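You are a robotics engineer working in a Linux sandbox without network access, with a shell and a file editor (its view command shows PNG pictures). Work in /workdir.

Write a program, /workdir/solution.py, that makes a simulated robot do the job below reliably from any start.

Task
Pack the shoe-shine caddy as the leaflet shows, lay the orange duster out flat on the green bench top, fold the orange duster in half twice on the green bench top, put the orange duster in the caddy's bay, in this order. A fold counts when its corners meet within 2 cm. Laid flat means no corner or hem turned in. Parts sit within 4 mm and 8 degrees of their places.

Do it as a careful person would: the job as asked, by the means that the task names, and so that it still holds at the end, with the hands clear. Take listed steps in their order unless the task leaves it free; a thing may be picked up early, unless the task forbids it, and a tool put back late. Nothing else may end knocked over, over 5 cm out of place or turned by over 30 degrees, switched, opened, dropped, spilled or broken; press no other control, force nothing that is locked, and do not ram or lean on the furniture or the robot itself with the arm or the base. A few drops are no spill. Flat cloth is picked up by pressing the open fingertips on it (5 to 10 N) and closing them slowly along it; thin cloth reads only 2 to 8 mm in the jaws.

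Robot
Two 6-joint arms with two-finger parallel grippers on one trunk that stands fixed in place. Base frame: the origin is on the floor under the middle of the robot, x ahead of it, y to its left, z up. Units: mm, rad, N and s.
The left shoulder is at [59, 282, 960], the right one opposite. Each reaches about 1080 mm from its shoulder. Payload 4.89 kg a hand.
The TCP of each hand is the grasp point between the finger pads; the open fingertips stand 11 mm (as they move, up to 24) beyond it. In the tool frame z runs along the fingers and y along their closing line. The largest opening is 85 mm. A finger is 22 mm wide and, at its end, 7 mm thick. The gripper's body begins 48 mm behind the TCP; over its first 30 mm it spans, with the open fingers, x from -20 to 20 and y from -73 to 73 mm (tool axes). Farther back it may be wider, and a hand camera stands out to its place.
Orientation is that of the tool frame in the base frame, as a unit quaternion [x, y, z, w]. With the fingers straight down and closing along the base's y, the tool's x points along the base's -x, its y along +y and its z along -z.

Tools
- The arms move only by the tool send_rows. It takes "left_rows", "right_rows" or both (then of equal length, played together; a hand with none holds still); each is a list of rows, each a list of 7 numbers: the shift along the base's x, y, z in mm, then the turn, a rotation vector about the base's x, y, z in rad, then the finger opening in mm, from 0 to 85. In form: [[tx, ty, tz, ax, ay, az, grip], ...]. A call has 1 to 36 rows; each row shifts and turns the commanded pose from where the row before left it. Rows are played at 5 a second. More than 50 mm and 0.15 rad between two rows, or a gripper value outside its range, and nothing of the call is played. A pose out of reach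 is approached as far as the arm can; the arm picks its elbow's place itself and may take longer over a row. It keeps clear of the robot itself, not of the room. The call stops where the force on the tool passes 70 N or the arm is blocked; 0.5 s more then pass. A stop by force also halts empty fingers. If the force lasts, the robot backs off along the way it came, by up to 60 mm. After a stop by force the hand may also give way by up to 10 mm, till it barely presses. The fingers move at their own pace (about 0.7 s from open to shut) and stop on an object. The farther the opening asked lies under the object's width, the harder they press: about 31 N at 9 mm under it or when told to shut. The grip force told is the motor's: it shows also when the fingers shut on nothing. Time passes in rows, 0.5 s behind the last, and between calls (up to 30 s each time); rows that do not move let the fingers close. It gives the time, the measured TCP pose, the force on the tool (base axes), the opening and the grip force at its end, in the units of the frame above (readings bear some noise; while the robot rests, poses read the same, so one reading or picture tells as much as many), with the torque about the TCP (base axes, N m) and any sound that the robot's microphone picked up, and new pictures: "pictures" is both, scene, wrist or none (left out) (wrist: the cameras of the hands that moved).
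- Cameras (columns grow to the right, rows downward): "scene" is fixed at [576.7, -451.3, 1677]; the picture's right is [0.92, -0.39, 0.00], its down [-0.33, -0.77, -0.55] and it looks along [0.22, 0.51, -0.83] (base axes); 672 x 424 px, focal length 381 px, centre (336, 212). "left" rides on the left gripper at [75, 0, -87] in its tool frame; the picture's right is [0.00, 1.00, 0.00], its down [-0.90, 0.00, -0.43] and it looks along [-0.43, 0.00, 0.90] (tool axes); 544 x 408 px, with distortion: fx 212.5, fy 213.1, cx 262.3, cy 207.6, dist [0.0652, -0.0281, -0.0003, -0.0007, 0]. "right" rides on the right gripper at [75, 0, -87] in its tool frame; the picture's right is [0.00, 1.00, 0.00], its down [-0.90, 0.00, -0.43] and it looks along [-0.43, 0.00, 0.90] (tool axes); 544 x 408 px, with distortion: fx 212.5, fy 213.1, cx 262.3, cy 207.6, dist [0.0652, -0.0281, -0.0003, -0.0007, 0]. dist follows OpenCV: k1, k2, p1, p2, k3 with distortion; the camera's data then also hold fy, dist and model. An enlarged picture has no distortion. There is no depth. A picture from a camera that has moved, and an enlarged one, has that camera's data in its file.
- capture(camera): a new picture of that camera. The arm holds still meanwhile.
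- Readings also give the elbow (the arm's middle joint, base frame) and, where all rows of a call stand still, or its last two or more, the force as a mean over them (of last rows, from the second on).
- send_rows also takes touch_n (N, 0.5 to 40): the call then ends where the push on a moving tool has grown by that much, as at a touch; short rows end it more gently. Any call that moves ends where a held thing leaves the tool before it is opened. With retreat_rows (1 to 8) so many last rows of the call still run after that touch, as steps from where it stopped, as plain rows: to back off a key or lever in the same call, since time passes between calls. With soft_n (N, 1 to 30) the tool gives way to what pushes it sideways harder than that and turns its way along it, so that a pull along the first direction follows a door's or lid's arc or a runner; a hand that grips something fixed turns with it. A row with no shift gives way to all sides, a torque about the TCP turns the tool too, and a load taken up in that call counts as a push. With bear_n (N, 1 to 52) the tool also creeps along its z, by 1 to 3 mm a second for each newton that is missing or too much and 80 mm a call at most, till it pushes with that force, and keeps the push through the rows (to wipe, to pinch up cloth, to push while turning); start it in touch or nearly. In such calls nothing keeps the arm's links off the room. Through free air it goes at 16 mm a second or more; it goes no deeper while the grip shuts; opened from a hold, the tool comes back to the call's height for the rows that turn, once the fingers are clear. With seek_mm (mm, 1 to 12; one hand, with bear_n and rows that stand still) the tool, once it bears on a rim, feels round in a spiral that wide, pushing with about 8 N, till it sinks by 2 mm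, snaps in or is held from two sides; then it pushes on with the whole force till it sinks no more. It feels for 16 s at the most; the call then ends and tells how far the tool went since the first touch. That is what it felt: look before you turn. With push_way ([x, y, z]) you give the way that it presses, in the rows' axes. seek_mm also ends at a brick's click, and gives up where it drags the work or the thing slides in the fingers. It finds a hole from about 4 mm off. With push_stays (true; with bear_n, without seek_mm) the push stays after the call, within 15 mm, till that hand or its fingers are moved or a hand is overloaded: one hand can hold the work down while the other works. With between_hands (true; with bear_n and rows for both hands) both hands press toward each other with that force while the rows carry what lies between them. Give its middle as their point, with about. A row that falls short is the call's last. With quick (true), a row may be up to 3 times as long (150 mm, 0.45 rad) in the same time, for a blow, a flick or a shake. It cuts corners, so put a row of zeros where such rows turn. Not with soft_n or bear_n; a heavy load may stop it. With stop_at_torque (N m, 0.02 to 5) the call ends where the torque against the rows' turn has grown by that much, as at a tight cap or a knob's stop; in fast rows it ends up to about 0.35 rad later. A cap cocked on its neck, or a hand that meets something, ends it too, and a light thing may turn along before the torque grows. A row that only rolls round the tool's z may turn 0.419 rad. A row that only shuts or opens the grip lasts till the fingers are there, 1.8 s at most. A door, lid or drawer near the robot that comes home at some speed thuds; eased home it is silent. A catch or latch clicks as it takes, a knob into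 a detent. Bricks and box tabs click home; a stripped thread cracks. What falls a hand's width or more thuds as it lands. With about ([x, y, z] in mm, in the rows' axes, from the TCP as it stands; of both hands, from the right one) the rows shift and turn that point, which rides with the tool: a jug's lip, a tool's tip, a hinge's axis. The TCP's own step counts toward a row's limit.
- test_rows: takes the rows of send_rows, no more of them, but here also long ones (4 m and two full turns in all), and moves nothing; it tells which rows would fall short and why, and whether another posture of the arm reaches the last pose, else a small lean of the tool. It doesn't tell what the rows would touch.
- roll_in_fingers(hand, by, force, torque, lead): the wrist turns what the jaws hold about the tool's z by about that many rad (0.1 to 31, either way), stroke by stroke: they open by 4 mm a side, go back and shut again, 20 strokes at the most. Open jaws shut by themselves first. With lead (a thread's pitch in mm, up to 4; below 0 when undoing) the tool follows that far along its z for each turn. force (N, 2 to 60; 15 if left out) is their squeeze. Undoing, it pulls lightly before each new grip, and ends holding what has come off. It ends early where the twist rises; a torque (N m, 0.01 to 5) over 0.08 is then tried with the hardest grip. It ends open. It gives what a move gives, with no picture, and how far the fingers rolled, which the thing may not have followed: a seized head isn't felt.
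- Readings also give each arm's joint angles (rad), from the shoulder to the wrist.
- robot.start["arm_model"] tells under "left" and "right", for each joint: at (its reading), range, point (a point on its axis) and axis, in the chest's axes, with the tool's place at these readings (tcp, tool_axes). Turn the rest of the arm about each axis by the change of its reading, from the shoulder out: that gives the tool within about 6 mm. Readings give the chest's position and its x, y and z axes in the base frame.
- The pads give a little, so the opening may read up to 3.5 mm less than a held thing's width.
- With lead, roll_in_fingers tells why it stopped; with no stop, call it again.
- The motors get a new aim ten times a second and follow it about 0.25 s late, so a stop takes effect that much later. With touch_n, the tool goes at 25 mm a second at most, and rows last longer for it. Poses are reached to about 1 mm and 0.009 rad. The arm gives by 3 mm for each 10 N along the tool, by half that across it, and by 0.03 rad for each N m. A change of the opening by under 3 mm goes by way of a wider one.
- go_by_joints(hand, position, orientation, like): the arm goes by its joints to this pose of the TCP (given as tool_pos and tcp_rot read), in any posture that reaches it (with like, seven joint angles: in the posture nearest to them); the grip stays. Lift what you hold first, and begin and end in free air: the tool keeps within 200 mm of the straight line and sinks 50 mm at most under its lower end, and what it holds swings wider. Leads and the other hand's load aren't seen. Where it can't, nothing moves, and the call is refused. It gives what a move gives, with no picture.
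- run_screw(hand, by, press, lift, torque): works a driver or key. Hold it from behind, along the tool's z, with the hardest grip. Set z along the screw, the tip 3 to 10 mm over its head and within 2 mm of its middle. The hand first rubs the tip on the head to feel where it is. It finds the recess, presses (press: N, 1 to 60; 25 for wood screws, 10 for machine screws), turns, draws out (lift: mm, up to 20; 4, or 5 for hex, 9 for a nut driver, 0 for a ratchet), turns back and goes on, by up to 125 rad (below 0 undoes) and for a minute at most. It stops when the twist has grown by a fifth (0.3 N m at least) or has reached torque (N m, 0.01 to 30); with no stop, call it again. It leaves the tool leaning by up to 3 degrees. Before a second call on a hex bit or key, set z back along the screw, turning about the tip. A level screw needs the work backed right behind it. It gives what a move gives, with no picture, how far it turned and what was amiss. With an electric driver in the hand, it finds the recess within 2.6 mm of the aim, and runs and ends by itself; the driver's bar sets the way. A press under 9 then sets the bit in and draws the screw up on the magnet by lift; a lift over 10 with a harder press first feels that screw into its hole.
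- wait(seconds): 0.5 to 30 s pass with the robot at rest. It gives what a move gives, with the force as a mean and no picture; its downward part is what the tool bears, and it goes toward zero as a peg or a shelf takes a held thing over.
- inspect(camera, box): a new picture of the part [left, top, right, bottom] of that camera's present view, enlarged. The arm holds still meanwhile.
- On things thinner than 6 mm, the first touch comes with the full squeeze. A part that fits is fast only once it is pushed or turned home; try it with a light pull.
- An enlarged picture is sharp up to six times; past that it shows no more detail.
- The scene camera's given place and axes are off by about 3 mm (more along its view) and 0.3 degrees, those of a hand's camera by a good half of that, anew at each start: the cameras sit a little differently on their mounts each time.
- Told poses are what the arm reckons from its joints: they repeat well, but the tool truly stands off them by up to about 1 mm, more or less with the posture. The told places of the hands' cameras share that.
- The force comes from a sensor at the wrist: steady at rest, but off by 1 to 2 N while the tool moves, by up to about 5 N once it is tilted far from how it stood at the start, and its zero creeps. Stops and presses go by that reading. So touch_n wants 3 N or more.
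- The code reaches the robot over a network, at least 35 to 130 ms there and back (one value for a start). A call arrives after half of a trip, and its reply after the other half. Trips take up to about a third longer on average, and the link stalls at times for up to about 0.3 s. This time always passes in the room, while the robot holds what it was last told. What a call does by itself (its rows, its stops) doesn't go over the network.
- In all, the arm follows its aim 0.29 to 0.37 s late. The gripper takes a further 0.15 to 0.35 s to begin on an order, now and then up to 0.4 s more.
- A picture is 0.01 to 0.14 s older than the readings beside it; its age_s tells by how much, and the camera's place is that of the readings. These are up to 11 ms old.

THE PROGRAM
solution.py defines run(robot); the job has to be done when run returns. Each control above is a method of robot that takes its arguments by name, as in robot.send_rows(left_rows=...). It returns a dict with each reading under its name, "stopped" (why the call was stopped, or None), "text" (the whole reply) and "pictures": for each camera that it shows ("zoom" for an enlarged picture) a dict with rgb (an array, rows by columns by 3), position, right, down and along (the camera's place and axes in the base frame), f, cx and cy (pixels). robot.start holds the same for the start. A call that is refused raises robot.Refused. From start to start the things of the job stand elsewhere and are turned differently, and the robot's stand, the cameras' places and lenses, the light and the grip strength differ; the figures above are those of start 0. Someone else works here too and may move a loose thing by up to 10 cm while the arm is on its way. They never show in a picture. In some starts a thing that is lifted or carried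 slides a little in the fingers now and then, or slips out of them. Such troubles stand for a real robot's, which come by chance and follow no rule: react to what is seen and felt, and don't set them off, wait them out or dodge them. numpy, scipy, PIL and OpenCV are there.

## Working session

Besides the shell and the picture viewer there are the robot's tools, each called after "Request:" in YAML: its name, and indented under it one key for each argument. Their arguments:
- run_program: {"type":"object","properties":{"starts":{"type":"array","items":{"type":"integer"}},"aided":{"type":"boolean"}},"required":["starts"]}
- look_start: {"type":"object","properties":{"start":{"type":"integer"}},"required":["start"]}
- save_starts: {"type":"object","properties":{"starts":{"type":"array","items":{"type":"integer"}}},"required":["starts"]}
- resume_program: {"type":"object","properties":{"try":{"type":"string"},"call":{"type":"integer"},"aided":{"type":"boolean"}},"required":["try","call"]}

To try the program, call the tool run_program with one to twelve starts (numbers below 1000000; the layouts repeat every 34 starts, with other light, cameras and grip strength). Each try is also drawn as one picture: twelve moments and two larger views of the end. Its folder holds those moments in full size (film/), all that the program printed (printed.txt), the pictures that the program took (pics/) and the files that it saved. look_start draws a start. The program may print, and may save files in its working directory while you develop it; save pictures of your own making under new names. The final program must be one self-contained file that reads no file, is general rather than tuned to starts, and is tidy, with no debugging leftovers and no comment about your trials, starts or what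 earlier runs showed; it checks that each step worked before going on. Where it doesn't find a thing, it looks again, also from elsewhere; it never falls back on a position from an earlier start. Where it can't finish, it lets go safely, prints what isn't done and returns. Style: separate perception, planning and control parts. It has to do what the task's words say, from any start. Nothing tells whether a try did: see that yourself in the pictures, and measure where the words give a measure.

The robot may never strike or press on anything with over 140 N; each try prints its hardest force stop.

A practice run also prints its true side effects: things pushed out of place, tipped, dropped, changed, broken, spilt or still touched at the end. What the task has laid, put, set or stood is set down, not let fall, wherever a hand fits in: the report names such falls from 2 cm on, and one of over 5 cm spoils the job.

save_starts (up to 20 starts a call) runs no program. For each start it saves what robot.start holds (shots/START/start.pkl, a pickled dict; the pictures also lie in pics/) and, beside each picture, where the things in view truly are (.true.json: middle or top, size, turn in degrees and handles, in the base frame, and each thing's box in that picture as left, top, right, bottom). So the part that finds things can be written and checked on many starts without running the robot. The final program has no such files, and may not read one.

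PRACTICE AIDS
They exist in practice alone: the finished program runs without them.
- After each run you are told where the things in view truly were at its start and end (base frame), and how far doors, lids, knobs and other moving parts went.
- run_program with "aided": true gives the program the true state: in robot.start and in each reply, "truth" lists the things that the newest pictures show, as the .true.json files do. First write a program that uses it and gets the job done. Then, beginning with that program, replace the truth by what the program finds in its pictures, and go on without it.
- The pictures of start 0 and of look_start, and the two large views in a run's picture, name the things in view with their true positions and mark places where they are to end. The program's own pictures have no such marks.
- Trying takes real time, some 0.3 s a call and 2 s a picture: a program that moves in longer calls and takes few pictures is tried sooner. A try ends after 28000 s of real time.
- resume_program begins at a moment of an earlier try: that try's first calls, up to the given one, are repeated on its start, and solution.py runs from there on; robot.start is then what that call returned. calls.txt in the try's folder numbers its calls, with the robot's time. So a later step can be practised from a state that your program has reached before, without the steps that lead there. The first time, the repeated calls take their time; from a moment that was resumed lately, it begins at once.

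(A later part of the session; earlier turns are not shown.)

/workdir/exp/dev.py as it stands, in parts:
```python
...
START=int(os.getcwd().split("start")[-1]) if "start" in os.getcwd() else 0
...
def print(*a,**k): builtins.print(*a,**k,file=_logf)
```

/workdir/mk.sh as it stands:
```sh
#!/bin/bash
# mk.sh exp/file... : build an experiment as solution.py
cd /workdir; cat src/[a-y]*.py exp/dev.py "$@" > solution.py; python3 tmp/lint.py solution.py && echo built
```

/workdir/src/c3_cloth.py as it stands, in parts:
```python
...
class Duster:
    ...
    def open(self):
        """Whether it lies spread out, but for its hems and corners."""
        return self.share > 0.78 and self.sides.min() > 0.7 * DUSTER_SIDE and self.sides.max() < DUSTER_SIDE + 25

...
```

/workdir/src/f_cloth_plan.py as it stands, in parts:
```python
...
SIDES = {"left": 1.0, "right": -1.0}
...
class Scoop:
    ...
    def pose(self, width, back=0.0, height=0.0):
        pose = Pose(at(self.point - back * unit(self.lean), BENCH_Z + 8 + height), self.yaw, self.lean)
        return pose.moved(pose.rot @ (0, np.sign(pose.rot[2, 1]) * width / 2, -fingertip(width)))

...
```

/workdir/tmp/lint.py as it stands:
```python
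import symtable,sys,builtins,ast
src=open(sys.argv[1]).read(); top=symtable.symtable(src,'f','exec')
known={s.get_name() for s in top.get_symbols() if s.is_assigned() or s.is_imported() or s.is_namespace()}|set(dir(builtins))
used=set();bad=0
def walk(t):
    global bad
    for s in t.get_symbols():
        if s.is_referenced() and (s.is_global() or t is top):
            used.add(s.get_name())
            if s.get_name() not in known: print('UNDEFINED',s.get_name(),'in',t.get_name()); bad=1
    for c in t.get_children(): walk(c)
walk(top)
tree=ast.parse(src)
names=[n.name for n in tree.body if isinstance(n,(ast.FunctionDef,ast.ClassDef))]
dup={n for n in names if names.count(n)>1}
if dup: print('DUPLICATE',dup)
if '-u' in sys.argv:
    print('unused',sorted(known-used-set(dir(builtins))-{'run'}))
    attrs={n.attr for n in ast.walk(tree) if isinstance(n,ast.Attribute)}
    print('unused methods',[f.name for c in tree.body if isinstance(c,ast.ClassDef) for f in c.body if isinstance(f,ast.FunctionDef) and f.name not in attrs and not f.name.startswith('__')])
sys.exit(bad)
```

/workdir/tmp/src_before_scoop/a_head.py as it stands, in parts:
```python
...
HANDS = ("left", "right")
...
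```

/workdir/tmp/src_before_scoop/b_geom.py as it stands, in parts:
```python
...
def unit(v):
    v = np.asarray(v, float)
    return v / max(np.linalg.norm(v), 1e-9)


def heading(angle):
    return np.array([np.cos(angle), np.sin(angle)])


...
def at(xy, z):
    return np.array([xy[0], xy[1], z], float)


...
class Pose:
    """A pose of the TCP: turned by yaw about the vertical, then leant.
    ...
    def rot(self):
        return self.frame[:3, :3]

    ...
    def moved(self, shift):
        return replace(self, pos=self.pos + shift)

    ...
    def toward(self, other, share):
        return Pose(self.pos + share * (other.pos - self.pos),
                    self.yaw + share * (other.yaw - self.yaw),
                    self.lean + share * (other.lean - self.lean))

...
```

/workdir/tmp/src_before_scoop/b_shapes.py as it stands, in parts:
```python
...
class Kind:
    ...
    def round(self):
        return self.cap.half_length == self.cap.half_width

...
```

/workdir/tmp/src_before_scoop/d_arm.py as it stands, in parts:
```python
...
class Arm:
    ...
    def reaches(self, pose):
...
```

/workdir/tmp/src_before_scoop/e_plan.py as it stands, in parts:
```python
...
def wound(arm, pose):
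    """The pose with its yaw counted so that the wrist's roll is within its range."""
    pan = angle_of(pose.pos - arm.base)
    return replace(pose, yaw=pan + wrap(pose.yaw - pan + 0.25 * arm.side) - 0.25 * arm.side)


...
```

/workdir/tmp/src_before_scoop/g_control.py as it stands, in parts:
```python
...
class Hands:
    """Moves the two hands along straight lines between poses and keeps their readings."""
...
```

```bash
cd /workdir; cat src/g_control.py src/h_work.py src/z_main.py; cat exp/rs.py exp/r3.py exp/all.py
```

```text
# ======================================================================================
# Control
# ======================================================================================

class Trouble(Exception):
    """A step that did not go as planned."""


class NoWay(Trouble):
    """A move that was not begun, as nothing clear leads there."""


class Hands:
    """Moves the two hands along straight lines between poses and keeps their readings."""

    ROWS_A_CALL = 36

    def __init__(self, robot):
        self.robot = robot
        self.reading = robot.start
        self.arms = {hand: Arm(robot.start, hand) for hand in HANDS}
        self.mounts = {}
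        self.opening = {hand: 0.0 if self.squeeze(hand) > 5 else min(self.width(hand), 85.0)
                        for hand in HANDS}

    def pose(self, hand):
        return self.arms[hand].pose_from(self.reading, hand)

    def width(self, hand):
        return self.reading[hand + "_gripper_width"]

    def squeeze(self, hand):
        return self.reading[hand + "_gripper_force"]

    def holds(self, hand):
        """Whether the jaws are shut on something."""
        return self.opening[hand] == 0 and self.width(hand) > 0.8

    def force(self, hand):
        return np.array(self.reading.get(hand + "_mean force", self.reading[hand + "_force"]))

    def send(self, rows, **options):
        """Play rows given by hand; tells why the robot stopped, or None."""
        count = len(next(iter(rows.values())))
        for first in range(0, count, self.ROWS_A_CALL):
            part = {hand + "_rows": np.round(some[first:first + self.ROWS_A_CALL], 4).tolist()
                    for hand, some in rows.items()}
            self.reading = self.robot.send_rows(**part, **options)
            for hand in rows:
                self.opening[hand] = part[hand + "_rows"][-1][6]
            if self.reading["stopped"]:
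                return self.reading["stopped"]
        return None

    def rows_along(self, paths, opening, step, rest):
        """Rows that take each hand through its poses, all hands in step."""
        poses = {hand: [self.pose(hand)] for hand in paths}
        for goals in zip(*paths.values()):
            legs = {hand: (poses[hand][-1], goal) for hand, goal in zip(paths, goals)}
            count = max(max(np.linalg.norm(b.pos - a.pos) / step, a.turn_to(b) / 0.14)
                        for a, b in legs.values())
            count = max(1, int(np.ceil(count)))
            for hand, (a, b) in legs.items():
                poses[hand] += [a.toward(b, (i + 1) / count) for i in range(count)]
        rows = {}
        for hand, line in poses.items():
            grip = opening.get(hand, self.opening[hand])
            line = line + [line[-1]] * rest
            rows[hand] = np.array([[*(b.pos - a.pos), *Rotation.from_matrix(b.rot @ a.rot.T).as_rotvec(), grip]
                                   for a, b in zip(line, line[1:])])
        return rows

    def move(self, paths, opening=None, step=48.0, rest=0, **options):
        """Go through the poses given by hand; tells why the robot stopped, or None."""
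        return self.send(self.rows_along(paths, opening or {}, step, rest), **options)

    def work_jaws(self, openings, **options):
        """Go through the openings given by hand, standing still."""
        return self.send({hand: np.array([[0, 0, 0, 0, 0, 0, w] for w in widths], float)
                          for hand, widths in openings.items()}, **options)

    def sight(self, hand, box=None):
        """What a hand's camera shows, all of it or a box enlarged."""
        if box is None:
            picture = self.robot.capture(camera=hand)["pictures"][hand]
        else:
            picture = self.robot.inspect(camera=hand, box=[int(v) for v in box])["pictures"]["zoom"]
        sight = Sight(picture, self.mounts.get(hand, np.eye(4)))
        for piece in finger_pieces(self.width(hand)):
            sight.cover(sight.hidden, out_of(self.pose(hand).frame, piece.corners))
        return sight

    def close_up(self, hand, points):
        """An enlarged sight that takes in these points."""
        lens = self.robot.start["pictures"][hand]
        start = self.arms[hand].pose_from(self.robot.start, hand)
        view = View(lens)
        pixels = view.project(out_of(start.frame, into(self.pose(hand).frame, points)))
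        low, high = np.clip([pixels.min(0), pixels.max(0)], 0, view.size)
        size = view.size * np.clip(((high - low) / view.size).max(), 0.2, 1.0)
        corner = np.clip((low + high - size) / 2, 0, view.size - size)
        return self.sight(hand, [*corner, *(corner + size)])


class Workplace:
    """Leads the hands round the things on the bench and keeps the scene up to date."""

    FREE_OF_FINGERS = (100, 0, 425, 243)
    # Two rounds of spots to look at, in the caddy's frame.
    SURVEY = (((-110, -260), (-110, -430), (70, -430), (220, -370), (90, -240)),
              ((0, -330), (-100, 0), (120, 0), (300, -250), (-100, 260), (150, 260)))

    def __init__(self, robot):
        self.hands = Hands(robot)
        self.arms = self.hands.arms
        self.scene = Scene([Part(kind, colour) for kind in LEAFLET_ORDER for colour in kind.colours])
        self.chance = np.random.default_rng(0)

    def obstacles(self, hand, but=None):
        """What a hand has to keep clear of once the other one is parked."""
        return obstacles_for(self.arms, self.scene, hand, but)

    def follow(self, paths, **options):
        """Go through poses in free air."""
        stop = self.hands.move(paths, **options)
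        if stop or any(np.linalg.norm(self.hands.pose(hand).pos - way[-1].pos) > 14 for hand, way in paths.items()):
            raise Trouble(stop or "a hand fell short of its goal")

    def lead(self, hand, goal, opening):
        """Take an empty hand to a pose, round the other one as it stands."""
        arm, start = self.arms[hand], self.hands.pose(hand)
        if np.linalg.norm(start.pos - goal.pos) < 3 and start.turn_to(goal) < 0.03:
            return
        obstacles = obstacles_for(self.arms, self.scene, hand, other_at=self.hands.pose(other(hand)))
        way = plan_way(arm, start, goal, max(opening, self.hands.width(hand)), obstacles)
        if way is None:
            raise NoWay(f"no clear way for the {hand} hand")
        self.follow({hand: way}, opening={hand: opening}, rest=1)

    def park(self, hand):
        self.lead(hand, parked_pose(self.arms[hand], self.scene), 85.0)

    def travel(self, hand, goal, opening=85.0):
        """Take an empty hand to a pose, the other one out of its way."""
        self.park(other(hand))
        self.lead(hand, goal, opening)

    def bring(self, goals, opening):
        """Take one empty hand or both to their poses."""
        starts = {hand: self.hands.pose(hand) for hand in goals}
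        if all(np.linalg.norm((starts[hand].pos - goal.pos)[:2]) < 110 for hand, goal in goals.items()) and len(goals) > 1:
            paths = {hand: [starts[hand].toward(goal, share) for share in (0.25, 0.5, 0.75, 1)] for hand, goal in goals.items()}
            if paths_are_clear(self.arms, self.scene, paths, 85):
                self.follow({hand: [goal] for hand, goal in goals.items()}, opening=dict.fromkeys(goals, opening))
                return
        first, *second = sorted(goals, key=lambda hand: np.linalg.norm(self.hands.pose(hand).pos - goals[hand].pos))
        self.travel(first, goals[first], opening)
        for hand in second:
            self.lead(hand, goals[hand], opening)

    def rise(self, hand, by):
        """Draw a hand straight up, and toward its shoulder where it could not reach otherwise."""
        arm, pose = self.arms[hand], self.hands.pose(hand)
        inward = at(unit((arm.base - pose.pos)[:2]), 0)
        ways = [[pose.moved(30 * UP), pose.moved(by * UP + back * inward)] for back in (0, 15, -15, 40)]
        self.hands.move({hand: next((way for way in ways if arm.reaches(way[-1])), ways[0][:1])}, step=25)

    def let_go(self):
        """Lower whatever a hand still holds till it touches, open the jaws, and lift the hands off the work."""
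        hands = self.hands
        for hand in HANDS:
            if hands.holds(hand):
                hands.work_jaws({hand: [0, 0]})
            if hands.holds(hand):
                hands.move({hand: [hands.pose(hand).at_height(BENCH_Z + 25)]}, step=10, touch_n=4)
                hands.work_jaws({hand: [min(hands.width(hand) + 12, 85)] * 2})
            if hands.pose(hand).pos[2] < BENCH_Z + 140:
                self.rise(hand, 90)

    def go_to_look(self, hand, target, distance, turn=0.0):
        """Bring a hand's camera over a point; tells whether the arm can do that."""
        poses = look_poses(self.arms[hand], at(target, BENCH_Z), distance, self.obstacles(hand), turn)
        for pose in itertools.islice(poses, 0, 7, 3):
            try:
                self.travel(hand, pose)
                return True
            except NoWay:
                continue
        return False

    def look(self, hand, target, distance, turn=0.0):
        """Sights from over a point: one, or none where the arm can't get there."""
        return [self.hands.sight(hand, self.FREE_OF_FINGERS)] if self.go_to_look(hand, target, distance, turn) else []

    def nearer_hand(self, xy):
        return min(HANDS, key=lambda hand: np.linalg.norm(self.arms[hand].base[:2] - xy[:2]) + 120 * (hand == "left"))

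    def get_bearings(self):
        """Find the caddy, the bench and the leaflet from high above, and learn how the cameras sit."""
        scene, sights, best = self.scene, [], 0.65
        for target in ((540, -80), (720, -120), (450, -130), (600, 100), (850, 0)):
            if best < 0.8 and self.go_to_look("right", target, 560, turn=-0.4):
                sights.append(self.hands.sight("right"))
                caddy, found = find_caddy(sights[-1], scene)
                if found > best:
                    scene.caddy, best = caddy, found
        if scene.caddy is None:
            raise Trouble("the caddy is not to be seen")
        for spot in ((170, 0, 0), (-100, -330, 0)):
            scene.bench = find_bench(sights)
            if self.go_to_look("right", out_of(scene.caddy, spot), 520, turn=-0.3):
                sights.append(self.hands.sight("right"))
        scene.bench = find_bench(sights)
        scene.leaflet = min(filter(None, (find_leaflet(sight, scene) for sight in sights)),
                            key=lambda pieces: pieces[0][1].half_width, default=[])
        for hand in HANDS:
            self.calibrate(hand)

    def calibrate(self, hand):
        """Learn how a hand's camera sits by looking at the caddy from several sides."""
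        target = out_of(self.scene.caddy, (60, 0, 0))
        for _ in range(2):
            sights = [sight for distance, turn in ((260, -1.9), (400, 0.0), (260, 1.4))
                      for sight in self.look(hand, target, distance, turn)]
            mount, caddy, found = fit_mount(sights, self.scene.caddy)
            if len(sights) > 1 and found > 0.6:
                self.hands.mounts[hand], self.scene.caddy = mount, caddy
                return
            self.refind_caddy(hand)
        raise Trouble(f"the {hand} camera can't make out the caddy")

    def refind_caddy(self, hand):
        for distance, turn in ((480, 0.0), (560, 0.8)):
            if self.go_to_look(hand, out_of(self.scene.caddy, (-60, 0, 0)), distance, turn):
                caddy, found = find_caddy(self.hands.sight(hand), self.scene)
                if found > 0.65:
                    self.scene.caddy = caddy
                    return
        raise Trouble("the caddy is lost from sight")

    def check_caddy(self, hand):
        """Make sure that the caddy stands where it did, else find it anew."""
        for sight in self.look(hand, self.scene.caddy[:2, 3], 420):
            caddy, found = fit_caddy(sight, self.scene)
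            note("caddy", None, caddy, found)
            if found > 0.6:
                self.scene.caddy = caddy
                return
        self.refind_caddy(hand)

    def check_parts(self, sight):
        """Forget the places of loose parts that the sight shows not to be there."""
        for part in self.scene.loose:
            shown = None if part.frame is None else top_shown(sight, part.kind, part.frame)
            if shown is not None and shown < 0.75:
                part.lose(part.frame[:2, 3])

    def spots_round(self, hand, xy):
        """Three spots round a point, from over which it shows from different sides; other ones each time."""
        outward = angle_of(xy - self.arms[hand].base[:2]) + self.chance.uniform(-0.4, 0.4)
        return xy + np.array([(20, 135), (-110, 0), (20, -135)]) @ turn2(outward).T

    def search(self, part, spots):
        """Look for a part that may lie anyhow, round one spot after the other."""
        tried = []
        for spot in spots:
            hand = self.nearer_hand(spot)
            sights = [sight for target in self.spots_round(hand, spot) for sight in self.look(hand, target, 420)]
            note("wide", part, sights, spot)
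            for xy in stray_spots(sights, self.scene, part, spot):
                if part.frame is None and all(np.linalg.norm(xy - before) > 25 for before in tried):
                    tried.append(xy)
                    part.frame = find_stray(self.look_closely(xy), self.scene, part, xy)
            if part.frame is not None:
                return

    def look_closely(self, xy):
        hand, box = self.nearer_hand(xy), Prism.disc(65, BENCH_Z, BENCH_Z + 80, tuple(xy)).corners
        return [self.hands.close_up(hand, box) for target in self.spots_round(hand, xy) if self.go_to_look(hand, target, 300)]

    def survey(self):
        """Search the bench for the upright parts whose place is not known, beside the caddy first."""
        scene, sights = self.scene, []
        for spots in self.SURVEY:
            for spot in spots:
                sights += self.look("right" if spot[1] <= 0 else "left", out_of(scene.caddy, at(spot, 0)), 400)
            for sight in sights:
                self.check_parts(sight)
            find_parts(sights, scene)
            if not scene.missing:
                return


# ======================================================================================
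# The whole job
# ======================================================================================

def run(robot):
    place = Workplace(robot)
    try:
        place.get_bearings()
        Packer(place).pack()
        Folder(place).finish()
        print("Done: the caddy is packed, and the duster lies folded in its bay.")
    except (Trouble, robot.Refused) as trouble:
        place.let_go()
        undone = [f"packing the {part.name}" for part in place.scene.loose] + ["folding and stowing the duster"]
        print(f"Stopped: {trouble}. Not done: {', '.join(undone)}.")
import json
def resume(robot,name):
    global SPY,PLACE,VERB
    VERB=1; SPY=R=Spy(robot); PLACE=place=Workplace(R); sc=place.scene; T={}; note.f=1
    for c in ('scene','left','right'):
        for t in json.load(open(f'/workdir/shots/{START%34}/pics/000_{c}.true.json'))['things']: T[t['name']]=t
    b=np.array(T['green bench top']['top']); sc.bench=b[:2]-[355,695]; sc.caddy=frame_at((b[0]-135,b[1]-110,740),0)
    f=frame_at((b[0]+140,b[1]-40,740)); sc.leaflet=[(f@frame_at(turn=(0,LEAFLET_SLOPE,0)),Prism.box((0,90),(-250,250),(0,305)))]
    S=pickle.load(open(f'/workdir/runs/{name}/seen.pkl','rb')); place.hands.mounts=S[0][3]
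    F=Folder(place); F.site=next(find_sites(place.arms,sc,F.expected)); return F
def heights(): return 'z',(own()[:,2]-741).astype(int),'sides',np.linalg.norm(own()-np.roll(own(),-1,0),axis=1).astype(int)
def run(robot):
    try: experiment(robot)
    except Trouble as e: print('GAVE UP',e)
    finally: pickle.dump(SEEN,open('seen.pkl','wb')); SPY.save(); print('real',time.time()-SPY.t0)
def pop():
    L=open('/workdir/tmp/queue.txt').read().split('\n'); open('/workdir/tmp/queue.txt','w').write('\n'.join(L[1:])); print('VARIANT',L[0]); return eval(L[0])
def pic(H,h,box=(162,125,362,275)): H.sight(h,box)
def again(robot,run):
    name=f'{run}_start{START}'; F=resume(robot,name); SPY.extra=[]
    H=pickle.load(open(f'/workdir/runs/{name}/hist.pkl','rb'))
    c=[t for *_,r in H for t in r.get('truth',[]) if t['name']=='shoe-shine caddy'][0]
    F.scene.caddy=frame_at((*c['centre'][:2],740),np.radians(c['yaw']+90)); SPY.truth[c['name']]=c; F.scene.bench=F.scene.bench-[3,0]
    for p,hole in zip(F.scene.parts,[h for k in LEAFLET_ORDER for h in k.holes]): p.packed=True; p.hole=hole
    return F,name
def experiment(robot):
    V=pop(); F,name=again(robot,V.get('run','098')); STOW.update(V); globals().update({k:v for k,v in V.items() if k.isupper()})
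    r=[x for x in pickle.load(open(f'/workdir/runs/{name}/rec.pkl','rb')) if x['kind']=='fold2'][V.get('k',-1)]
    F.expected=r['after']['C'][:,:2].mean(0)-67*r['way']+67*r['spine']; d=F.look(8); print(*packet(r['way'],r['spine']))
    F.place.check_caddy=lambda hand:None
    F.stow(d,r['way'],r['spine'])
SPY=PLACE=None; STRAY=[]; SEEN=[]; REC=[]; CUR={}; BUDGET=[1500,4200]; VERB=0
np.set_printoptions(precision=1,suppress=True,linewidth=200)
def ints(a): return np.round(a).astype(int).tolist()
def own(): return np.array(SPY.truth['orange duster']['own_corners'])
def which(p):
    d=np.linalg.norm(own()[:,:2]-p[:2],axis=1); return f'{d.argmin()}' if d.min()<22 else '-'
def gaps(way):
    C=own(); pairs=min(([(0,1),(2,3)],[(0,3),(1,2)]),key=lambda ps:sum(np.linalg.norm(C[i]-C[j]) for i,j in ps))
    out=[]
    for i,j in sorted(pairs,key=lambda p:-C[p[0],1]):
        v=(C[i]-C[j])*np.sign(C[i,2]-C[j,2]+1e-3); out.append(ints([v[:2]@way,v[:2]@left_of(way),v[2]]))
    return out
def spreadof(): C=own(); return f'SPREAD {np.linalg.norm(C[:,None]-C,axis=2).max():.0f} xy {np.linalg.norm(C[:,None,:2]-C[:,:2],axis=2).max():.0f}'
def packet(way,spine):
    C=own(); P=(C-C[C[:,2].argmin()])[np.argsort(C[:,2])]; return spreadof(),ints(np.c_[P[:,:2]@way,P[:,:2]@spine,P[:,2]][1:])
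def record(kind,**k):
    t=SPY.truth['orange duster']; REC.append(dict(kind=kind,after=dict(n=SPY.n,C=own(),open=t['lies_open'],top=t['top_z']),**k)); pickle.dump(REC,open('rec.pkl','wb'))
def closeup(F,d,loose,kind):
    tip=d.tip_toward(loose); z=F.scene.floor_at(d.middle); h=F.place.nearer_hand(tip)
    if F.place.go_to_look(h,tip-15*unit(loose),270):
        F.hands.close_up(h,Prism.disc(62,z,z+20,tuple(tip-25*unit(loose))).corners); REC[-1]['close']=dict(n=SPY.n,C=own(),mount=F.hands.mounts[h],z=z); pickle.dump(REC,open('rec.pkl','wb'))
def keep(tag,part,sights,xy):
    sc=PLACE.scene
    STRAY.append(dict(tag=tag,n=SPY.n,name=part.name,xy=xy,truth=SPY.truth.get(part.name),caddy=sc.caddy,bench=sc.bench,leaflet=[(f,(p.half_length,p.half_width,p.low,p.high,p.rounding,p.middle)) for f,p in sc.leaflet],
        parts=[(p.frame,p.hole,p.packed) for p in sc.parts],sights=[{k:v for k,v in s.__dict__.items() if k not in('tones','likeness')} for s in sights])); pickle.dump(STRAY,open('stray.pkl','wb'))
def note(tag,part=None,*a):
    try: note_(tag,part,*a)
    except Exception as e: print('note failed',tag,repr(e))
    if tag in('seen','trip') and (SPY.n>BUDGET[0] or time.time()-SPY.t0>BUDGET[1]): raise KeyError('budget')
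def note_(tag,part=None,*a):
    R=SPY; H=PLACE.hands; t=R.truth.get(part.name) if part else None; head=f"[{R.n} {R.last['clock']:.0f} r{time.time()-R.t0:.0f}] {tag} {part.name if part else ''}"
    if tag=='pick':
        fr,found,st=a; g=st.grasp
        print(head,f"yaw {st.pose.yaw:.2f} open {st.opening} found {found:.2f} moved",fr[:2,3]-part.frame[:2,3],'err',out_of(fr,part.kind.middle)-t['centre'], '' if part.kind.round else f"{np.degrees(wrap(yaw_of(fr)-np.radians(t['yaw']),np.pi)):.1f}")
    elif tag=='gripped': print(head,R.last[a[0]+'_gripper_width'],R.last[a[0]+'_gripper_force'],R.last[a[0]+'_force'])
    elif tag=='held':
        hold,found,st=a; g=st.grasp; pose=H.pose(g.hand); nom=pose.frame@g.hold; now=pose.frame@hold
        print(head,f'found {found:.2f} tip {st.tip:.2f} foot shift',now[:3,3]-nom[:3,3],f'tilt {np.degrees(np.arccos(min(1,now[:3,2]@nom[:3,2]))):.1f}','true',(t['centre']-out_of(nom,g.kind.middle),t['tilt']))
        R.extra.append((R.n,part.name,pose.frame,g.hold,H.mounts[g.hand],H.width(g.hand),t))
    elif tag=='caddy':
        c=R.truth['shoe-shine caddy']; print(head,f'found {a[1]:.2f} moved',a[0][:2,3]-PLACE.scene.caddy[:2,3],'err',a[0][:2,3]-c['centre'][:2],f'yaw {np.degrees(yaw_of(a[0])):.2f}')
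    elif tag in('down','seek','slide'): print(head,H.pose(a[0]).pos-a[1].pos,R.last[a[0]+'_force'],R.last[a[0]+'_ft_torque'],(a[2] or '')[:30])
    elif tag=='surveyed': print(head,[(p.name[:3]+p.name[-3:],None if p.frame is None else np.round(np.linalg.norm(p.frame[:2,3]-R.truth[p.name]['centre'][:2]),1).item()) for p in PLACE.scene.loose if p.frame is None or np.linalg.norm(p.frame[:2,3]-R.truth[p.name]['centre'][:2])>4])
    elif tag=='wide': keep(tag,part,*a); print(head,len(a[0]),'spot err',a[1]-t['centre'][:2],'true z',t['centre'][2],'tilt',t['tilt'])
    elif tag=='cores': pass
    elif tag=='stray':
        sights,xy,fits=a; keep(tag,part,sights,xy)
        print(head,len(sights),'spot err',xy-t['centre'][:2],*[f"| err {out_of(fr,part.kind.middle)-t['centre']} tilt {np.degrees(tilt_of(fr)):.0f} merit {me:.2f} found {fo:.2f}" for fr,me,fo in fits])
    elif tag=='trip':
        p=a[0]; print(head,p and f'{p.pick.grasp.hand} pitch {p.pick.grasp.pitch:.2f} grip {p.pick.grasp.grip:.0f} seats {p.seats} put tilt {tilt_of(p.put.frame):.1f} cost {p.cost:.0f}')
    elif tag=='left':
        c=R.truth['shoe-shine caddy']
        print(head,f'packed {part.packed} found {a[2]:.2f}',a[1][:2,3]-PLACE.scene.seat(part)[:2,3],'true in caddy',turn2(-np.radians(c['yaw']+90))@(np.array(t['centre'][:2])-c['centre'][:2])-part.hole,'foot',t['foot_top_z'][0],'tilt',t['tilt'])
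    elif tag=='seen':
        d=a[0]; t=R.truth['orange duster']; C=own(); SEEN.append((R.n,d.outline,t,H.mounts))
        if d.open: x=f"in {d.turned_in:.0f} true {ints(np.linalg.norm(C-np.roll(C,-1,0),axis=1)-270)} z {ints(C[:,2]-741)}"
        elif min(d.misfit(270,135),d.misfit(135,135))<25: x=f"{ints(np.r_[d.sides,d.diagonals])} box {ints(d.box[0])} top {t['top_z']}"
        else: x=' '.join(f'{which(k.tip)}:{k.score:.1f}' for k in d.corners[:4])
        print(head,f"{d.share:.2f}/{t['lies_open']}",x,'' if d.whole else 'CUT')
    elif tag=='plan': CUR['plan']=' '.join(f"{h[0]}:{which(p.edge)}" for h,p in a[0].pinches.items())
    elif tag=='pinched': print(head,CUR['plan'],*[f"w{H.width(h)} g{H.squeeze(h):.0f}" for h,p in a[0].pinches.items()])
    elif tag=='laid': CUR['w']=H.width(next(iter(a[0].paths))); print(head,CUR['w'])
    elif tag=='flaw': print('    wipe',f"{np.degrees(wrap(angle_of(a[0].way)-a[1].yaw)):.0f}deg",ints([d for _,d in a[0].spots]))
    elif tag=='flat': print('FLAT')
    elif tag=='turned': CUR['spine']=a[1]
    elif tag=='neaten':
        d,way,length,F=a; rims,out=d.lanes(way); curls=[int(d.curl(r,out)) for r in rims]
        if length>200: record('fold1',way=way); print('FOLD1',curls,*gaps(way),d.is_folded(length,F.slack))
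        else: record('fold2',way=way,spine=CUR['spine']); print('FOLD2',curls if (rims[0]-rims[2])@CUR['spine']<0 else curls[::-1],*packet(way,CUR['spine']),d.is_folded(length,F.slack))
    elif tag=='pushed':
        d,way,spine,push=a; CUR['way'],CUR['spine']=way,spine; tip=d.tip_toward(way-spine); b=PLACE.scene.bench[0]
        print('PUSHED',*packet(way,spine),list(push.paths)[0][0],f'turn {push.turn:.2f} over {b-tip[0]:.0f} true',ints(b-own()[:,0]),'z',ints(own()[:,2]-741),f'yawerr {wrap(d.yaws[0]-angle_of(way),np.pi/2):.2f}')
    elif tag=='scooped':
        s=a[0]; print('SCOOPED',spreadof(),s.hand[0],f'w{H.width(s.hand)} lean {np.linalg.norm(s.lean):.2f} psi {angle_of(s.lean):.2f} depth',ints((s.point-own()[:,:2])@unit(s.lean)))
    elif tag=='drawn': print('    drawn',spreadof(),H.width(a[0].hand))
    elif tag=='stowed':
        s,path,d,F=a; T=turn2(path[-1].yaw-s.yaw); way,spine=T@CUR['way'],T@CUR['spine']; record('stow',way=way,spine=spine)
        print('STOWED',*packet(way,spine),f'turn {path[-1].yaw-s.yaw:.1f} low {tip_of(path[-1])[2]-752:.0f} wall',ints(BAY.side_distance(into(F.scene.caddy,np.c_[d.outline,0*d.outline[:,0]])).max()),'skew',ints(np.degrees(wrap(d.yaws[0]-yaw_of(F.scene.caddy),np.pi/2))),d.lies_in_bay(F.scene.caddy))
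    else: print(head,*a)
def job(place): Packer(place).pack(); print('PACKED'); Folder(place).finish(); print('DONE')
def run(robot):
    global SPY,PLACE
    SPY=R=Spy(robot); PLACE=place=Workplace(R); R.extra=[]; sc=place.scene
    try:
        place.get_bearings(); b=np.array(R.truth['green bench top']['top'][:2])
        print('bench',b,'err',sc.bench-b+[355,695],'caddy err',sc.caddy[:2,3]-b+[135,110],'leaflet',len(sc.leaflet))
        job(place)
    except (Trouble,KeyError) as e: print('GAVE UP',repr(e))
    except Exception:
        import traceback; print(traceback.format_exc())
    finally:
        pickle.dump(R.extra,open('extra.pkl','wb')); pickle.dump(SEEN,open('seen.pkl','wb')); R.save(); print('real',time.time()-R.t0)
```

```bash
cd /workdir; grep -rl "test_rows" exp runs/*/calls.txt 2>/dev/null | head; cat exp/dev.py; sed -n '/^def hub_pose/,/^def plan_way/p' src/e_plan.py; cat runs/107*/dev.txt | tail -20; cat tmp/site3.py
```

```text
runs/002_start1/calls.txt

# ---------------- dev helpers ----------------
import time, pickle, os
START=int(os.getcwd().split("start")[-1]) if "start" in os.getcwd() else 0
class Spy:
    """wraps the robot: logs calls, keeps truth and pictures"""
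    def __init__(s,robot,verbose=True):
        s._r=robot; s.start=robot.start; s.Refused=robot.Refused; s.n=0; s.t0=time.time(); s.log=[]; s.hist=[]; s.verbose=verbose
        s.truth={t['name']:t for t in robot.start.get('truth',[])}; s.last=robot.start
    def __getattr__(s,name):
        f=getattr(s._r,name)
        def call(**k):
            r=f(**k); s.n+=1
            if 'left_tool_pos' in r: s.last=r
            s.hist.append((s.n,name,k,{a:b for a,b in r.items() if a!='pictures'}))
            s.truth.update({t['name']:t for t in r.get('truth',[])})
            for c,p in (r.get('pictures') or {}).items(): s.log.append((s.n,c,p,r.get('truth')))
            known=('left_','right_','clock','chest','left joints allow','right joints allow')
            extra=[l for l in r['text'].split('\n') if not l.startswith(known) and 'of its own' not in l and l.strip()]
            extra=[l for l in extra if 'changed by as much' not in l and 'stops so far' not in l and 'hardest press' not in l]
            if extra and s.verbose and name not in('capture','inspect'): print('      call',s.n,name,'|'.join(extra)[:75])
            return r
        return call
    def save(s): pickle.dump(s.log,open('log.pkl','wb')); pickle.dump(s.hist,open('hist.pkl','wb'))
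    def show(s,tag,*hs):
        l=s.last; print(f"[{s.n} t={l['clock']} real={time.time()-s.t0:.0f}]",tag,*[f"{h[0].upper()} {l[h+'_tool_pos']} F{l[h+'_force']} w{l[h+'_gripper_width']} gf{l[h+'_gripper_force']}" for h in hs])
    def duster(s,quiet=False):
        d=s.truth.get('orange duster')
        if d and not quiet:
            C=np.array(d['own_corners']); print('     duster own',C.astype(int).tolist(),'sides',np.linalg.norm(C-np.roll(C,-1,0),axis=1).astype(int).tolist(),'top',d['top_z'],'open',d['lies_open'])
        return d
_logf=open('dev.txt','a',buffering=1)
import builtins
def print(*a,**k): builtins.print(*a,**k,file=_logf)
def hub_pose(arm, start, goal, inward=0.0):
    """A pose in free air between two others, half-way out from the shoulder."""
    middle = start.toward(goal, 0.5)
    out = turn2(inward * arm.side) @ unit((middle.pos - arm.base)[:2])
    return Pose(at(arm.base[:2] + 540 * out, 1050), middle.yaw)


def ways_between(arm, start, goal):
    """Ways for the empty hand, the simple ones first."""
    highest = max(start.pos[2], goal.pos[2])
    if min(start.pos[2], goal.pos[2]) > BENCH_Z + 150:
        yield [goal]
    for z in (highest, highest + 60, highest + 160):
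        yield [start.at_height(z), goal.at_height(z), goal]
    for inward, rise in itertools.product((0.0, 0.3), (80.0, 0.0)):
        for hubs in ([(start, goal)], [(start, start), (goal, goal)]):
            yield [start.moved(rise * UP), *(hub_pose(arm, *ends, inward) for ends in hubs),
                   goal.moved(rise * UP), goal]
    chance = np.random.default_rng(0)
    for _ in range(300):
        poses = [start.toward(goal, share) for share in np.sort(chance.random(chance.integers(1, 3)))]
        yield [Pose(at(pose.pos[:2] + chance.normal(0, 130, 2), chance.uniform(900, 1120)),
                    pose.yaw + chance.normal(0, 0.3), pose.lean * chance.random()) for pose in poses] + [goal]


def plan_way(arm, start, goal, width, obstacles):
VARIANT dict()
[1 245 r2] seen  0.26/0.27 [136, 136, 131, 134, 191, 189] box [139, 141] top 760.0 
SPREAD 9 xy 8 [[-2, 3, 1], [-1, 4, 2], [-8, 2, 3]]
[7 262 r20] seen  0.24/0.25 [122, 131, 134, 126, 181, 181] box [140, 134] top 756.0 
PUSHED SPREAD 7 xy 7 [[-1, 1, 3], [-6, 0, 4], [1, 1, 6]] l turn 0.26 over 27 true [28, 27, 27, 28] z [-17, -15, -18, -21] yawerr -0.04
      call 8 send_rows left hand out of reach, approached as far as the arm can: row 31 (row 31: t
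GAVE UP a hand fell short of its goal
real 24.065441846847534
from s1 import *
for i in map(int,sys.argv[1:]):
    sc=scene_of(i); s=start(i); arms={h:Arm(s,h) for h in HANDS}; t0=time.time()
    near=out_of(sc.caddy,(-30,290,0))[:2]; site=next(find_sites(arms,sc,near)); out=f"{i} {(sc.bench+BENCH_SIZE/2).astype(int)} site {site.middle.astype(int)} {site.yaw}"; t0=time.time()
    sp=heading(site.yaw); way=left_of(sp); d=rect(site.middle-67*sp+67*way,site.yaw,138,138); p=plan_push(arms,sc,d,way,sp)
    if p:
        (h,path),=p.paths.items(); T=turn2(p.turn); c=tip_of(path[6],80)[:2]-80*T@sp; out+=f" push {h} turn {p.turn:.2f} to {c.astype(int)} by {(c-d.middle).astype(int)} lean {max(np.linalg.norm(q.lean) for q in path):.2f}"
        k=plan_stow(arms,sc,rect(c,site.yaw+p.turn,138,138),T@(way-sp))
        if k: q,path=k; out+=f" scoop {q.hand} psi {angle_of(q.lean):.2f} lean {np.linalg.norm(q.lean):.2f} turn {path[-1].yaw-q.yaw:.1f} low {tip_of(path[-1])[2]-752:.0f} lean {np.linalg.norm(path[-1].lean):.2f}"
    print(out,f'{time.time()-t0:.1f}s',flush=True)
```

```bash
cd /workdir; cat src/c3_cloth.py; sed -n '/^class Pose/,/^class /p' src/b_geom.py
```

```text
# ======================================================================================
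# Perception: the duster
# ======================================================================================

ALONG_HEM = 13.0  # from a corner to the middle of the fingers that work on it
FLAT = 10.0  # how far a hem or corner of the flat duster may seem to fall short


def orangeness(rgb):
    """Above zero on the duster, below it on the green bench; half-way at the border."""
    rgb = rgb.astype(np.float32)
    return (rgb[..., 0] - 1.1 * rgb[..., 1]) / (rgb[..., 0] + rgb[..., 1] + 20.0)


@dataclass
class Corner:
    """A sharp tip of the duster's outline. Its two sides run from it in the outline's sense."""
    tip: np.ndarray
    before: np.ndarray
    after: np.ndarray
    score: float

    @property
    def inward(self):
        return unit(self.before + self.after)


def trace_outline(mask, grid):
    """The largest outline of a mask, anticlockwise in the base frame, a point each mm."""
    contours, _ = cv2.findContours(mask.astype(np.uint8), cv2.RETR_EXTERNAL, cv2.CHAIN_APPROX_NONE)
    if not contours:
        return None
    line = grid.place(max(contours, key=cv2.contourArea)[:, 0, ::-1])
    if len(line) < 50:
        return None
    line = ndimage.gaussian_filter1d(line, 1.0, axis=0, mode="wrap")
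    if cv2.contourArea(line.astype(np.float32), True) < 0:
        line = line[::-1]
    line = np.vstack([line, line[:1]])
    run = np.r_[0, np.cumsum(np.linalg.norm(np.diff(line, axis=0), axis=1))]
    marks = np.arange(0, run[-1], 1.0)
    return np.c_[np.interp(marks, run, line[:, 0]), np.interp(marks, run, line[:, 1])]


def fit_line(points):
    """A point of the line, its way from the first point to the last, and the misfit."""
    middle = points.mean(0)
    _, spread, axes = np.linalg.svd(points - middle, full_matrices=False)
    way = axes[0] * np.sign((points[-1] - points[0]) @ axes[0])
    return middle, way, spread[1] / np.sqrt(len(points))


def cross2(a, b):
    return a[..., 0] * b[..., 1] - a[..., 1] * b[..., 0]


def find_corners(outline):
    """The outline's tips, best first: sharp, square ones with straight sides score near 1."""
    count = len(outline)
    back, forth = np.roll(outline, 9, 0) - outline, np.roll(outline, -9, 0) - outline
    bend = np.pi - np.arctan2(cross2(forth, back), np.sum(forth * back, 1)) % (2 * np.pi)
    peaks = (bend == ndimage.maximum_filter1d(bend, 19, mode="wrap")) & (bend > 0.6)
    corners = []
    for i in np.flatnonzero(peaks):
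        sides = [outline[(i + sense * np.arange(4, 46)) % count] for sense in (-1, 1)]
        (a, way_a, _), (b, way_b, _) = [fit_line(side[:16]) for side in sides]
        if cross2(way_b, way_a) < 0.25:
            continue
        tip = a + way_a * cross2(b - a, way_b) / cross2(way_a, way_b)
        (_, before, misfit_a), (_, after, misfit_b) = [fit_line(side) for side in sides]
        opening = np.arctan2(cross2(after, before), after @ before)
        blunt = max(np.linalg.norm(outline - tip, axis=1).min() - 1.0, 0.0)
        skew = (opening - np.pi / 2) / (0.3 if opening > np.pi / 2 else 0.5)
        flaws = skew ** 2 + (blunt / 1.5) ** 2 + (misfit_a ** 2 + misfit_b ** 2) / 1.2 ** 2
        corners.append(Corner(tip if blunt < 3 else outline[i], before, after, float(1 / (1 + flaws))))
    return sorted(corners, key=lambda corner: -corner.score)


@dataclass
class Flaw:
    """A hem or corner that falls short of the full square."""
    way: np.ndarray  # out of the square
    depth: float
    spots: list  # points of the square's rim, each with the depth there


@dataclass
class Duster:
    """The duster as it shows from above."""
    outline: np.ndarray
    whole: bool = True  # whether the sight took in all of it
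    shadows: callable = None  # gives how dark the thin shadows on it are, at some points

    @staticmethod
    def oblong(middle, way, length, width):
        """How it would show, neatly folded."""
        rim = Prism(length / 2, width / 2, 0, 0).rim(0)[:, :2]
        outline = np.linspace(rim, np.roll(rim, -1, 0), 100, endpoint=False).swapaxes(0, 1).reshape(-1, 2)
        return Duster(middle + outline @ turn2(angle_of(way)).T)

    @cached_property
    def share(self):
        """The part of its full area that it covers."""
        return cv2.contourArea(self.outline.astype(np.float32)) / DUSTER_SIDE ** 2

    @cached_property
    def middle(self):
        return (self.outline.min(0) + self.outline.max(0)) / 2

    @cached_property
    def corners(self):
        return find_corners(self.outline)

    @cached_property
    def box(self):
        """The sides and the turn of the smallest box round it."""
        _, sides, degrees = cv2.minAreaRect(self.outline.astype(np.float32))
        return sides, np.radians(degrees)

    @property
    def yaws(self):
        """The ways out of the four sides of that box."""
        return self.box[1] + np.arange(4) * np.pi / 2

    @cached_property
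    def tips(self):
        """The outermost points toward the corners of that box, anticlockwise."""
        return self.outline[(self.outline @ heading(self.yaws + np.pi / 4)).argmax(0)]

    def tip_toward(self, way):
        return self.tips[(self.tips @ way).argmax()]

    @property
    def sides(self):
        return np.linalg.norm(np.roll(self.tips, -1, 0) - self.tips, axis=1)

    @property
    def side_middles(self):
        return (np.roll(self.tips, -1, 0) + self.tips) / 2

    @property
    def diagonals(self):
        return np.linalg.norm(self.tips[:2] - self.tips[2:], axis=1)

    def squared(self, closed):
        """Folded twice, how it would show if nothing drooped: measured out from its corner on the side `closed`."""
        ways = heading(self.yaws).T
        back = ways[np.argsort(ways @ closed)[2:]]
        far = (self.outline @ back.T).max(0) - 2
        return Duster.oblong((far - DUSTER_SIDE / 4) @ back, back[0], DUSTER_SIDE / 2, DUSTER_SIDE / 2)

    def inset(self, point):
        """How far a point lies inside its outline."""
        return cv2.pointPolygonTest(self.outline.astype(np.float32), tuple(map(float, point)), True)

    def misfit(self, length, width):
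        """By how much its sides and diagonals differ from those of an oblong, at the most."""
        return max(np.abs(np.sort(self.sides) - (width, width, length, length)).max(),
                   np.abs(self.diagonals - np.hypot(length, width)).max())

    def is_folded(self, length, slack=0.0):
        """Whether its outline is that of the duster folded to this length: once, or twice."""
        half = DUSTER_SIDE / 2
        if length > half:
            return self.misfit(length, half) < 18 + slack and np.all(np.sort(self.box[0]) < (half + 10.5 + slack, length + 17 + slack))
        return self.misfit(half, half) < 25 and max(self.box[0]) < half + 9.5 + slack

    def lies_in_bay(self, caddy):
        outline = into(caddy, np.c_[self.outline, np.zeros(len(self.outline))])
        return BAY.side_distance(outline).max() < 4 and 0.2 < self.share < 0.28 and self.misfit(DUSTER_SIDE / 2, DUSTER_SIDE / 2) < 28

    @property
    def open(self):
        """Whether it lies spread out, but for its hems and corners."""
        return self.share > 0.78 and self.sides.min() > 0.7 * DUSTER_SIDE and self.sides.max() < DUSTER_SIDE + 25

    def reach(self, yaw, across):
        """Where the outline begins and ends along a way, on a line so far to its left."""
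        local = self.outline @ turn2(yaw)
        off = np.abs(local[:, 1] - across)
        along = local[off < off.min() + 1.0, 0]
        return along.min(), along.max()

    @cached_property
    def flaws(self):
        """How far each hem and each corner may be turned in. What a width lacks is laid to both its ends."""
        flaws = []
        for yaw in self.yaws:
            across = self.outline @ left_of(heading(yaw))
            stations = np.linspace(across.min() + 18, across.max() - 18, 4)
            spans = np.array([self.reach(yaw, y) for y in stations])
            depths = DUSTER_SIDE - np.ptp(spans, axis=1)
            rim = np.c_[spans[:, 0] + DUSTER_SIDE, stations] @ turn2(yaw).T
            flaws.append(Flaw(heading(yaw), depths[1:3].max(), [spot for spot in zip(rim, depths) if spot[1] > 4]))
        for yaw in self.yaws + np.pi / 4:
            chord = (self.outline @ heading(yaw)).max() - 20
            low, high = self.reach(yaw - np.pi / 2, chord)
            depth = (high - low) / 2 - 20
            flaws.append(Flaw(heading(yaw), depth, [(turn2(yaw) @ (chord + 20 + depth, -(low + high) / 2), depth)]))
        return flaws

    def flap_shows(self, flaw):
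        """Whether something lies turned in on top there: its edge then casts a shadow."""
        aside = np.arange(-10, 11, 5)[:, None] * left_of(flaw.way)
        bands = (rim - (depth + np.arange(3, depth + 14))[:, None, None] * flaw.way + aside for rim, depth in flaw.spots)
        return any(np.median(self.shadows(band).max(0)) > 0.1 for band in bands)

    @property
    def turned_in(self):
        if not self.open:
            return np.inf
        return max(0.7 * self.misfit(DUSTER_SIDE, DUSTER_SIDE), *(flaw.depth for flaw in self.flaws))

    def lanes(self, way):
        """The ends and the middle of the side that faces a way, and the way square out of that side."""
        side = np.argmax((np.roll(self.tips, -1, 0) - self.tips) @ left_of(way) / self.sides)
        a, b = self.tips[side], self.tips[(side + 1) % 4]
        along = unit(b - a)
        return [a + ALONG_HEM * along, (a + b) / 2, b - ALONG_HEM * along], -left_of(along)

    def curl(self, rim, outward):
        """How far in from a point of the rim the shadow of a turned-back hem or fold lies; 0 if there is none."""
        depths = np.arange(6, 92)
        lane = rim - depths[:, None, None] * outward + np.arange(-6, 7, 3)[:, None] * left_of(outward)
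        shadow = np.median(ndimage.maximum_filter1d(self.shadows(lane), 5, axis=0), axis=1)
        return depths[shadow > 0.14].max(initial=2) - 2


def thin_shadows(rgb, mask):
    """How much darker than its surroundings each pixel well inside a mask is."""
    light = cv2.GaussianBlur(np.log(rgb[..., :2].sum(2, dtype=np.float32) + 10), (0, 0), 1.0)
    core = ndimage.binary_erosion(mask, iterations=4)
    return (ndimage.grey_closing(light * core, 11) - light) * core


def find_duster(sight, scene, z):
    """The duster's outline on the level plane at height z, or None."""
    pixels = np.moveaxis(np.indices(sight.hidden.shape)[::-1], 0, -1)
    hidden, wooden = sight.hidden.copy(), np.uint8(~scene.on_bench(sight.on_plane(pixels, BENCH_Z)[..., :2], 8))
    for frame, piece in scene.things():
        sight.cover(wooden if piece in (BAY, *BAY_WALLS) else hidden, out_of(frame, piece.corners))
    orange = sight.likeness["orange"]
    if not (orange > 0.7).any():
        return None
    warmth = sight.tones[..., 1] + 0.35 * sight.tones[..., 0]  # the same in light and in shade
    warmer_than_wood = warmth - np.median(warmth[orange > 0.7]) + 0.1
    dye = np.where(wooden, warmer_than_wood > 0, orange + sight.likeness["brown"] + sight.likeness["red"])
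    border = np.where(wooden, warmer_than_wood, orangeness(sight.rgb) - 0.03)

    def dyed_patch(grid, iterations):
        points = grid.points(z)
        dyed = (sight.sample(dye, points) > 0.5) & sight.shows(points, hidden) & scene.on_bench(points[..., :2], -70)
        return large_patches(ndimage.binary_opening(dyed, iterations=iterations)), points

    coarse = Grid(scene.bench - 70, scene.bench + BENCH_SIZE, 4.0)
    patch, points = dyed_patch(coarse, 1)
    if sight.sample(orange, points)[patch].sum() * coarse.step ** 2 < 2000:
        return None
    grid = Grid(points[patch].min(0)[:2] - 120, points[patch].max(0)[:2] + 120, 1.0)
    patch, points = dyed_patch(grid, 2)
    mask = ndimage.binary_dilation(patch, iterations=4) & (sight.sample(border, points) > 0)
    mask = ndimage.binary_opening(ndimage.binary_fill_holes(ndimage.binary_closing(mask, iterations=2)))
    outline = trace_outline(mask, grid)
    cut = ndimage.binary_dilation(mask, iterations=3) & ~sight.shows(points)
    shadows = partial(grid.read, thin_shadows(sight.sample(sight.rgb, points), mask))
    return None if outline is None else Duster(outline, not cut.any(), shadows)
class Pose:
    """A pose of the TCP: turned by yaw about the vertical, then leant.

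    At yaw 0 the jaws close along y and the camera is on the robot's side. lean is the
    level way in which the fingers point, its length the angle from straight down.
    """
    pos: np.ndarray
    yaw: float = 0.0
    lean: np.ndarray = field(default_factory=lambda: np.zeros(2))

    @cached_property
    def frame(self):
        return frame_at(self.pos, self.yaw, (self.lean[1], -self.lean[0], 0.0)) @ FINGERS_DOWN

    @property
    def rot(self):
        return self.frame[:3, :3]

    @staticmethod
    def from_rot(pos, rot, yaw_near=0.0):
        lean = unit(rot[:2, 2]) * np.arccos(np.clip(-rot[2, 2], -1, 1))
        upright = Rotation.from_rotvec([-lean[1], lean[0], 0.0]).as_matrix() @ rot
        yaw = yaw_near + wrap(angle_of(-upright[:2, 0]) - yaw_near)
        return Pose(np.array(pos, float), yaw, lean)

    def moved(self, shift):
        return replace(self, pos=self.pos + shift)

    def at_height(self, z):
        return replace(self, pos=at(self.pos, z))

    def toward(self, other, share):
        return Pose(self.pos + share * (other.pos - self.pos),
                    self.yaw + share * (other.yaw - self.yaw),
                    self.lean + share * (other.lean - self.lean))

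    def turn_to(self, other):
        """An upper bound of the angle turned on the way to the other pose."""
        return float(np.hypot(other.yaw - self.yaw, np.linalg.norm(other.lean - self.lean)))


class View:
```

```bash
cd /workdir; cat > exp/tr1.py <<'E'
def note(*a): pass
def run(robot):
    H=Hands(robot); rng=np.random.default_rng(START); out=[]; t0=time.time()
    while len(out)<150 and time.time()-t0<150:
        h=HANDS[rng.integers(2)]; arm=H.arms[h]; s=SIDES[h]
        xy=np.array([rng.uniform(170,300),s*rng.uniform(200,640)]); psi=-s*rng.uniform(-1.3,1.3); lean=rng.choice([1.35,1.2,0.8]); side=rng.choice([1,-1])
        yaw=wound(arm,Pose(at(xy-200*heading(psi),0),psi+side*np.pi/2)).yaw
        poses=[Pose(at(xy,z),yaw,lean*heading(psi)) for z in np.linspace(1150,700,19)]
        ok=[arm.reaches(p) for p in poses]
        if not ok[-1]: continue
        poses=[p for p,o in zip(poses,ok) if o][::-1]
        a=H.pose(h); far=Pose(at(arm.base[:2]+600*unit(xy-200*heading(psi)-arm.base[:2]),1000),yaw,0*lean*heading(psi))
        low=poses[0].moved(at(150*unit(xy-200*heading(psi)-arm.base[:2]),0))
        line=[a]+[a.toward(far,(i+1)/6) for i in range(6)]+[far.toward(low,(i+1)/5) for i in range(5)]+poses
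        rows=[[*(b.pos-a.pos),*Rotation.from_matrix(b.rot@a.rot.T).as_rotvec(),85] for a,b in zip(line,line[1:])]
        try: r=robot.test_rows(**{h+'_rows':np.round(rows,4).tolist()})
        except robot.Refused as e: print('refused',e); continue
        out.append((h,[(p.pos,p.yaw,p.lean) for p in line[1:]],{k:v for k,v in r.items() if k!='pictures'}))
        if len(out)<5: print(h,xy,psi,lean,r['text'][:900])
    pickle.dump(out,open('out.pkl','wb')); print(len(out),time.time()-t0)
E
./mk.sh exp/tr1.py
```

```text
built
```

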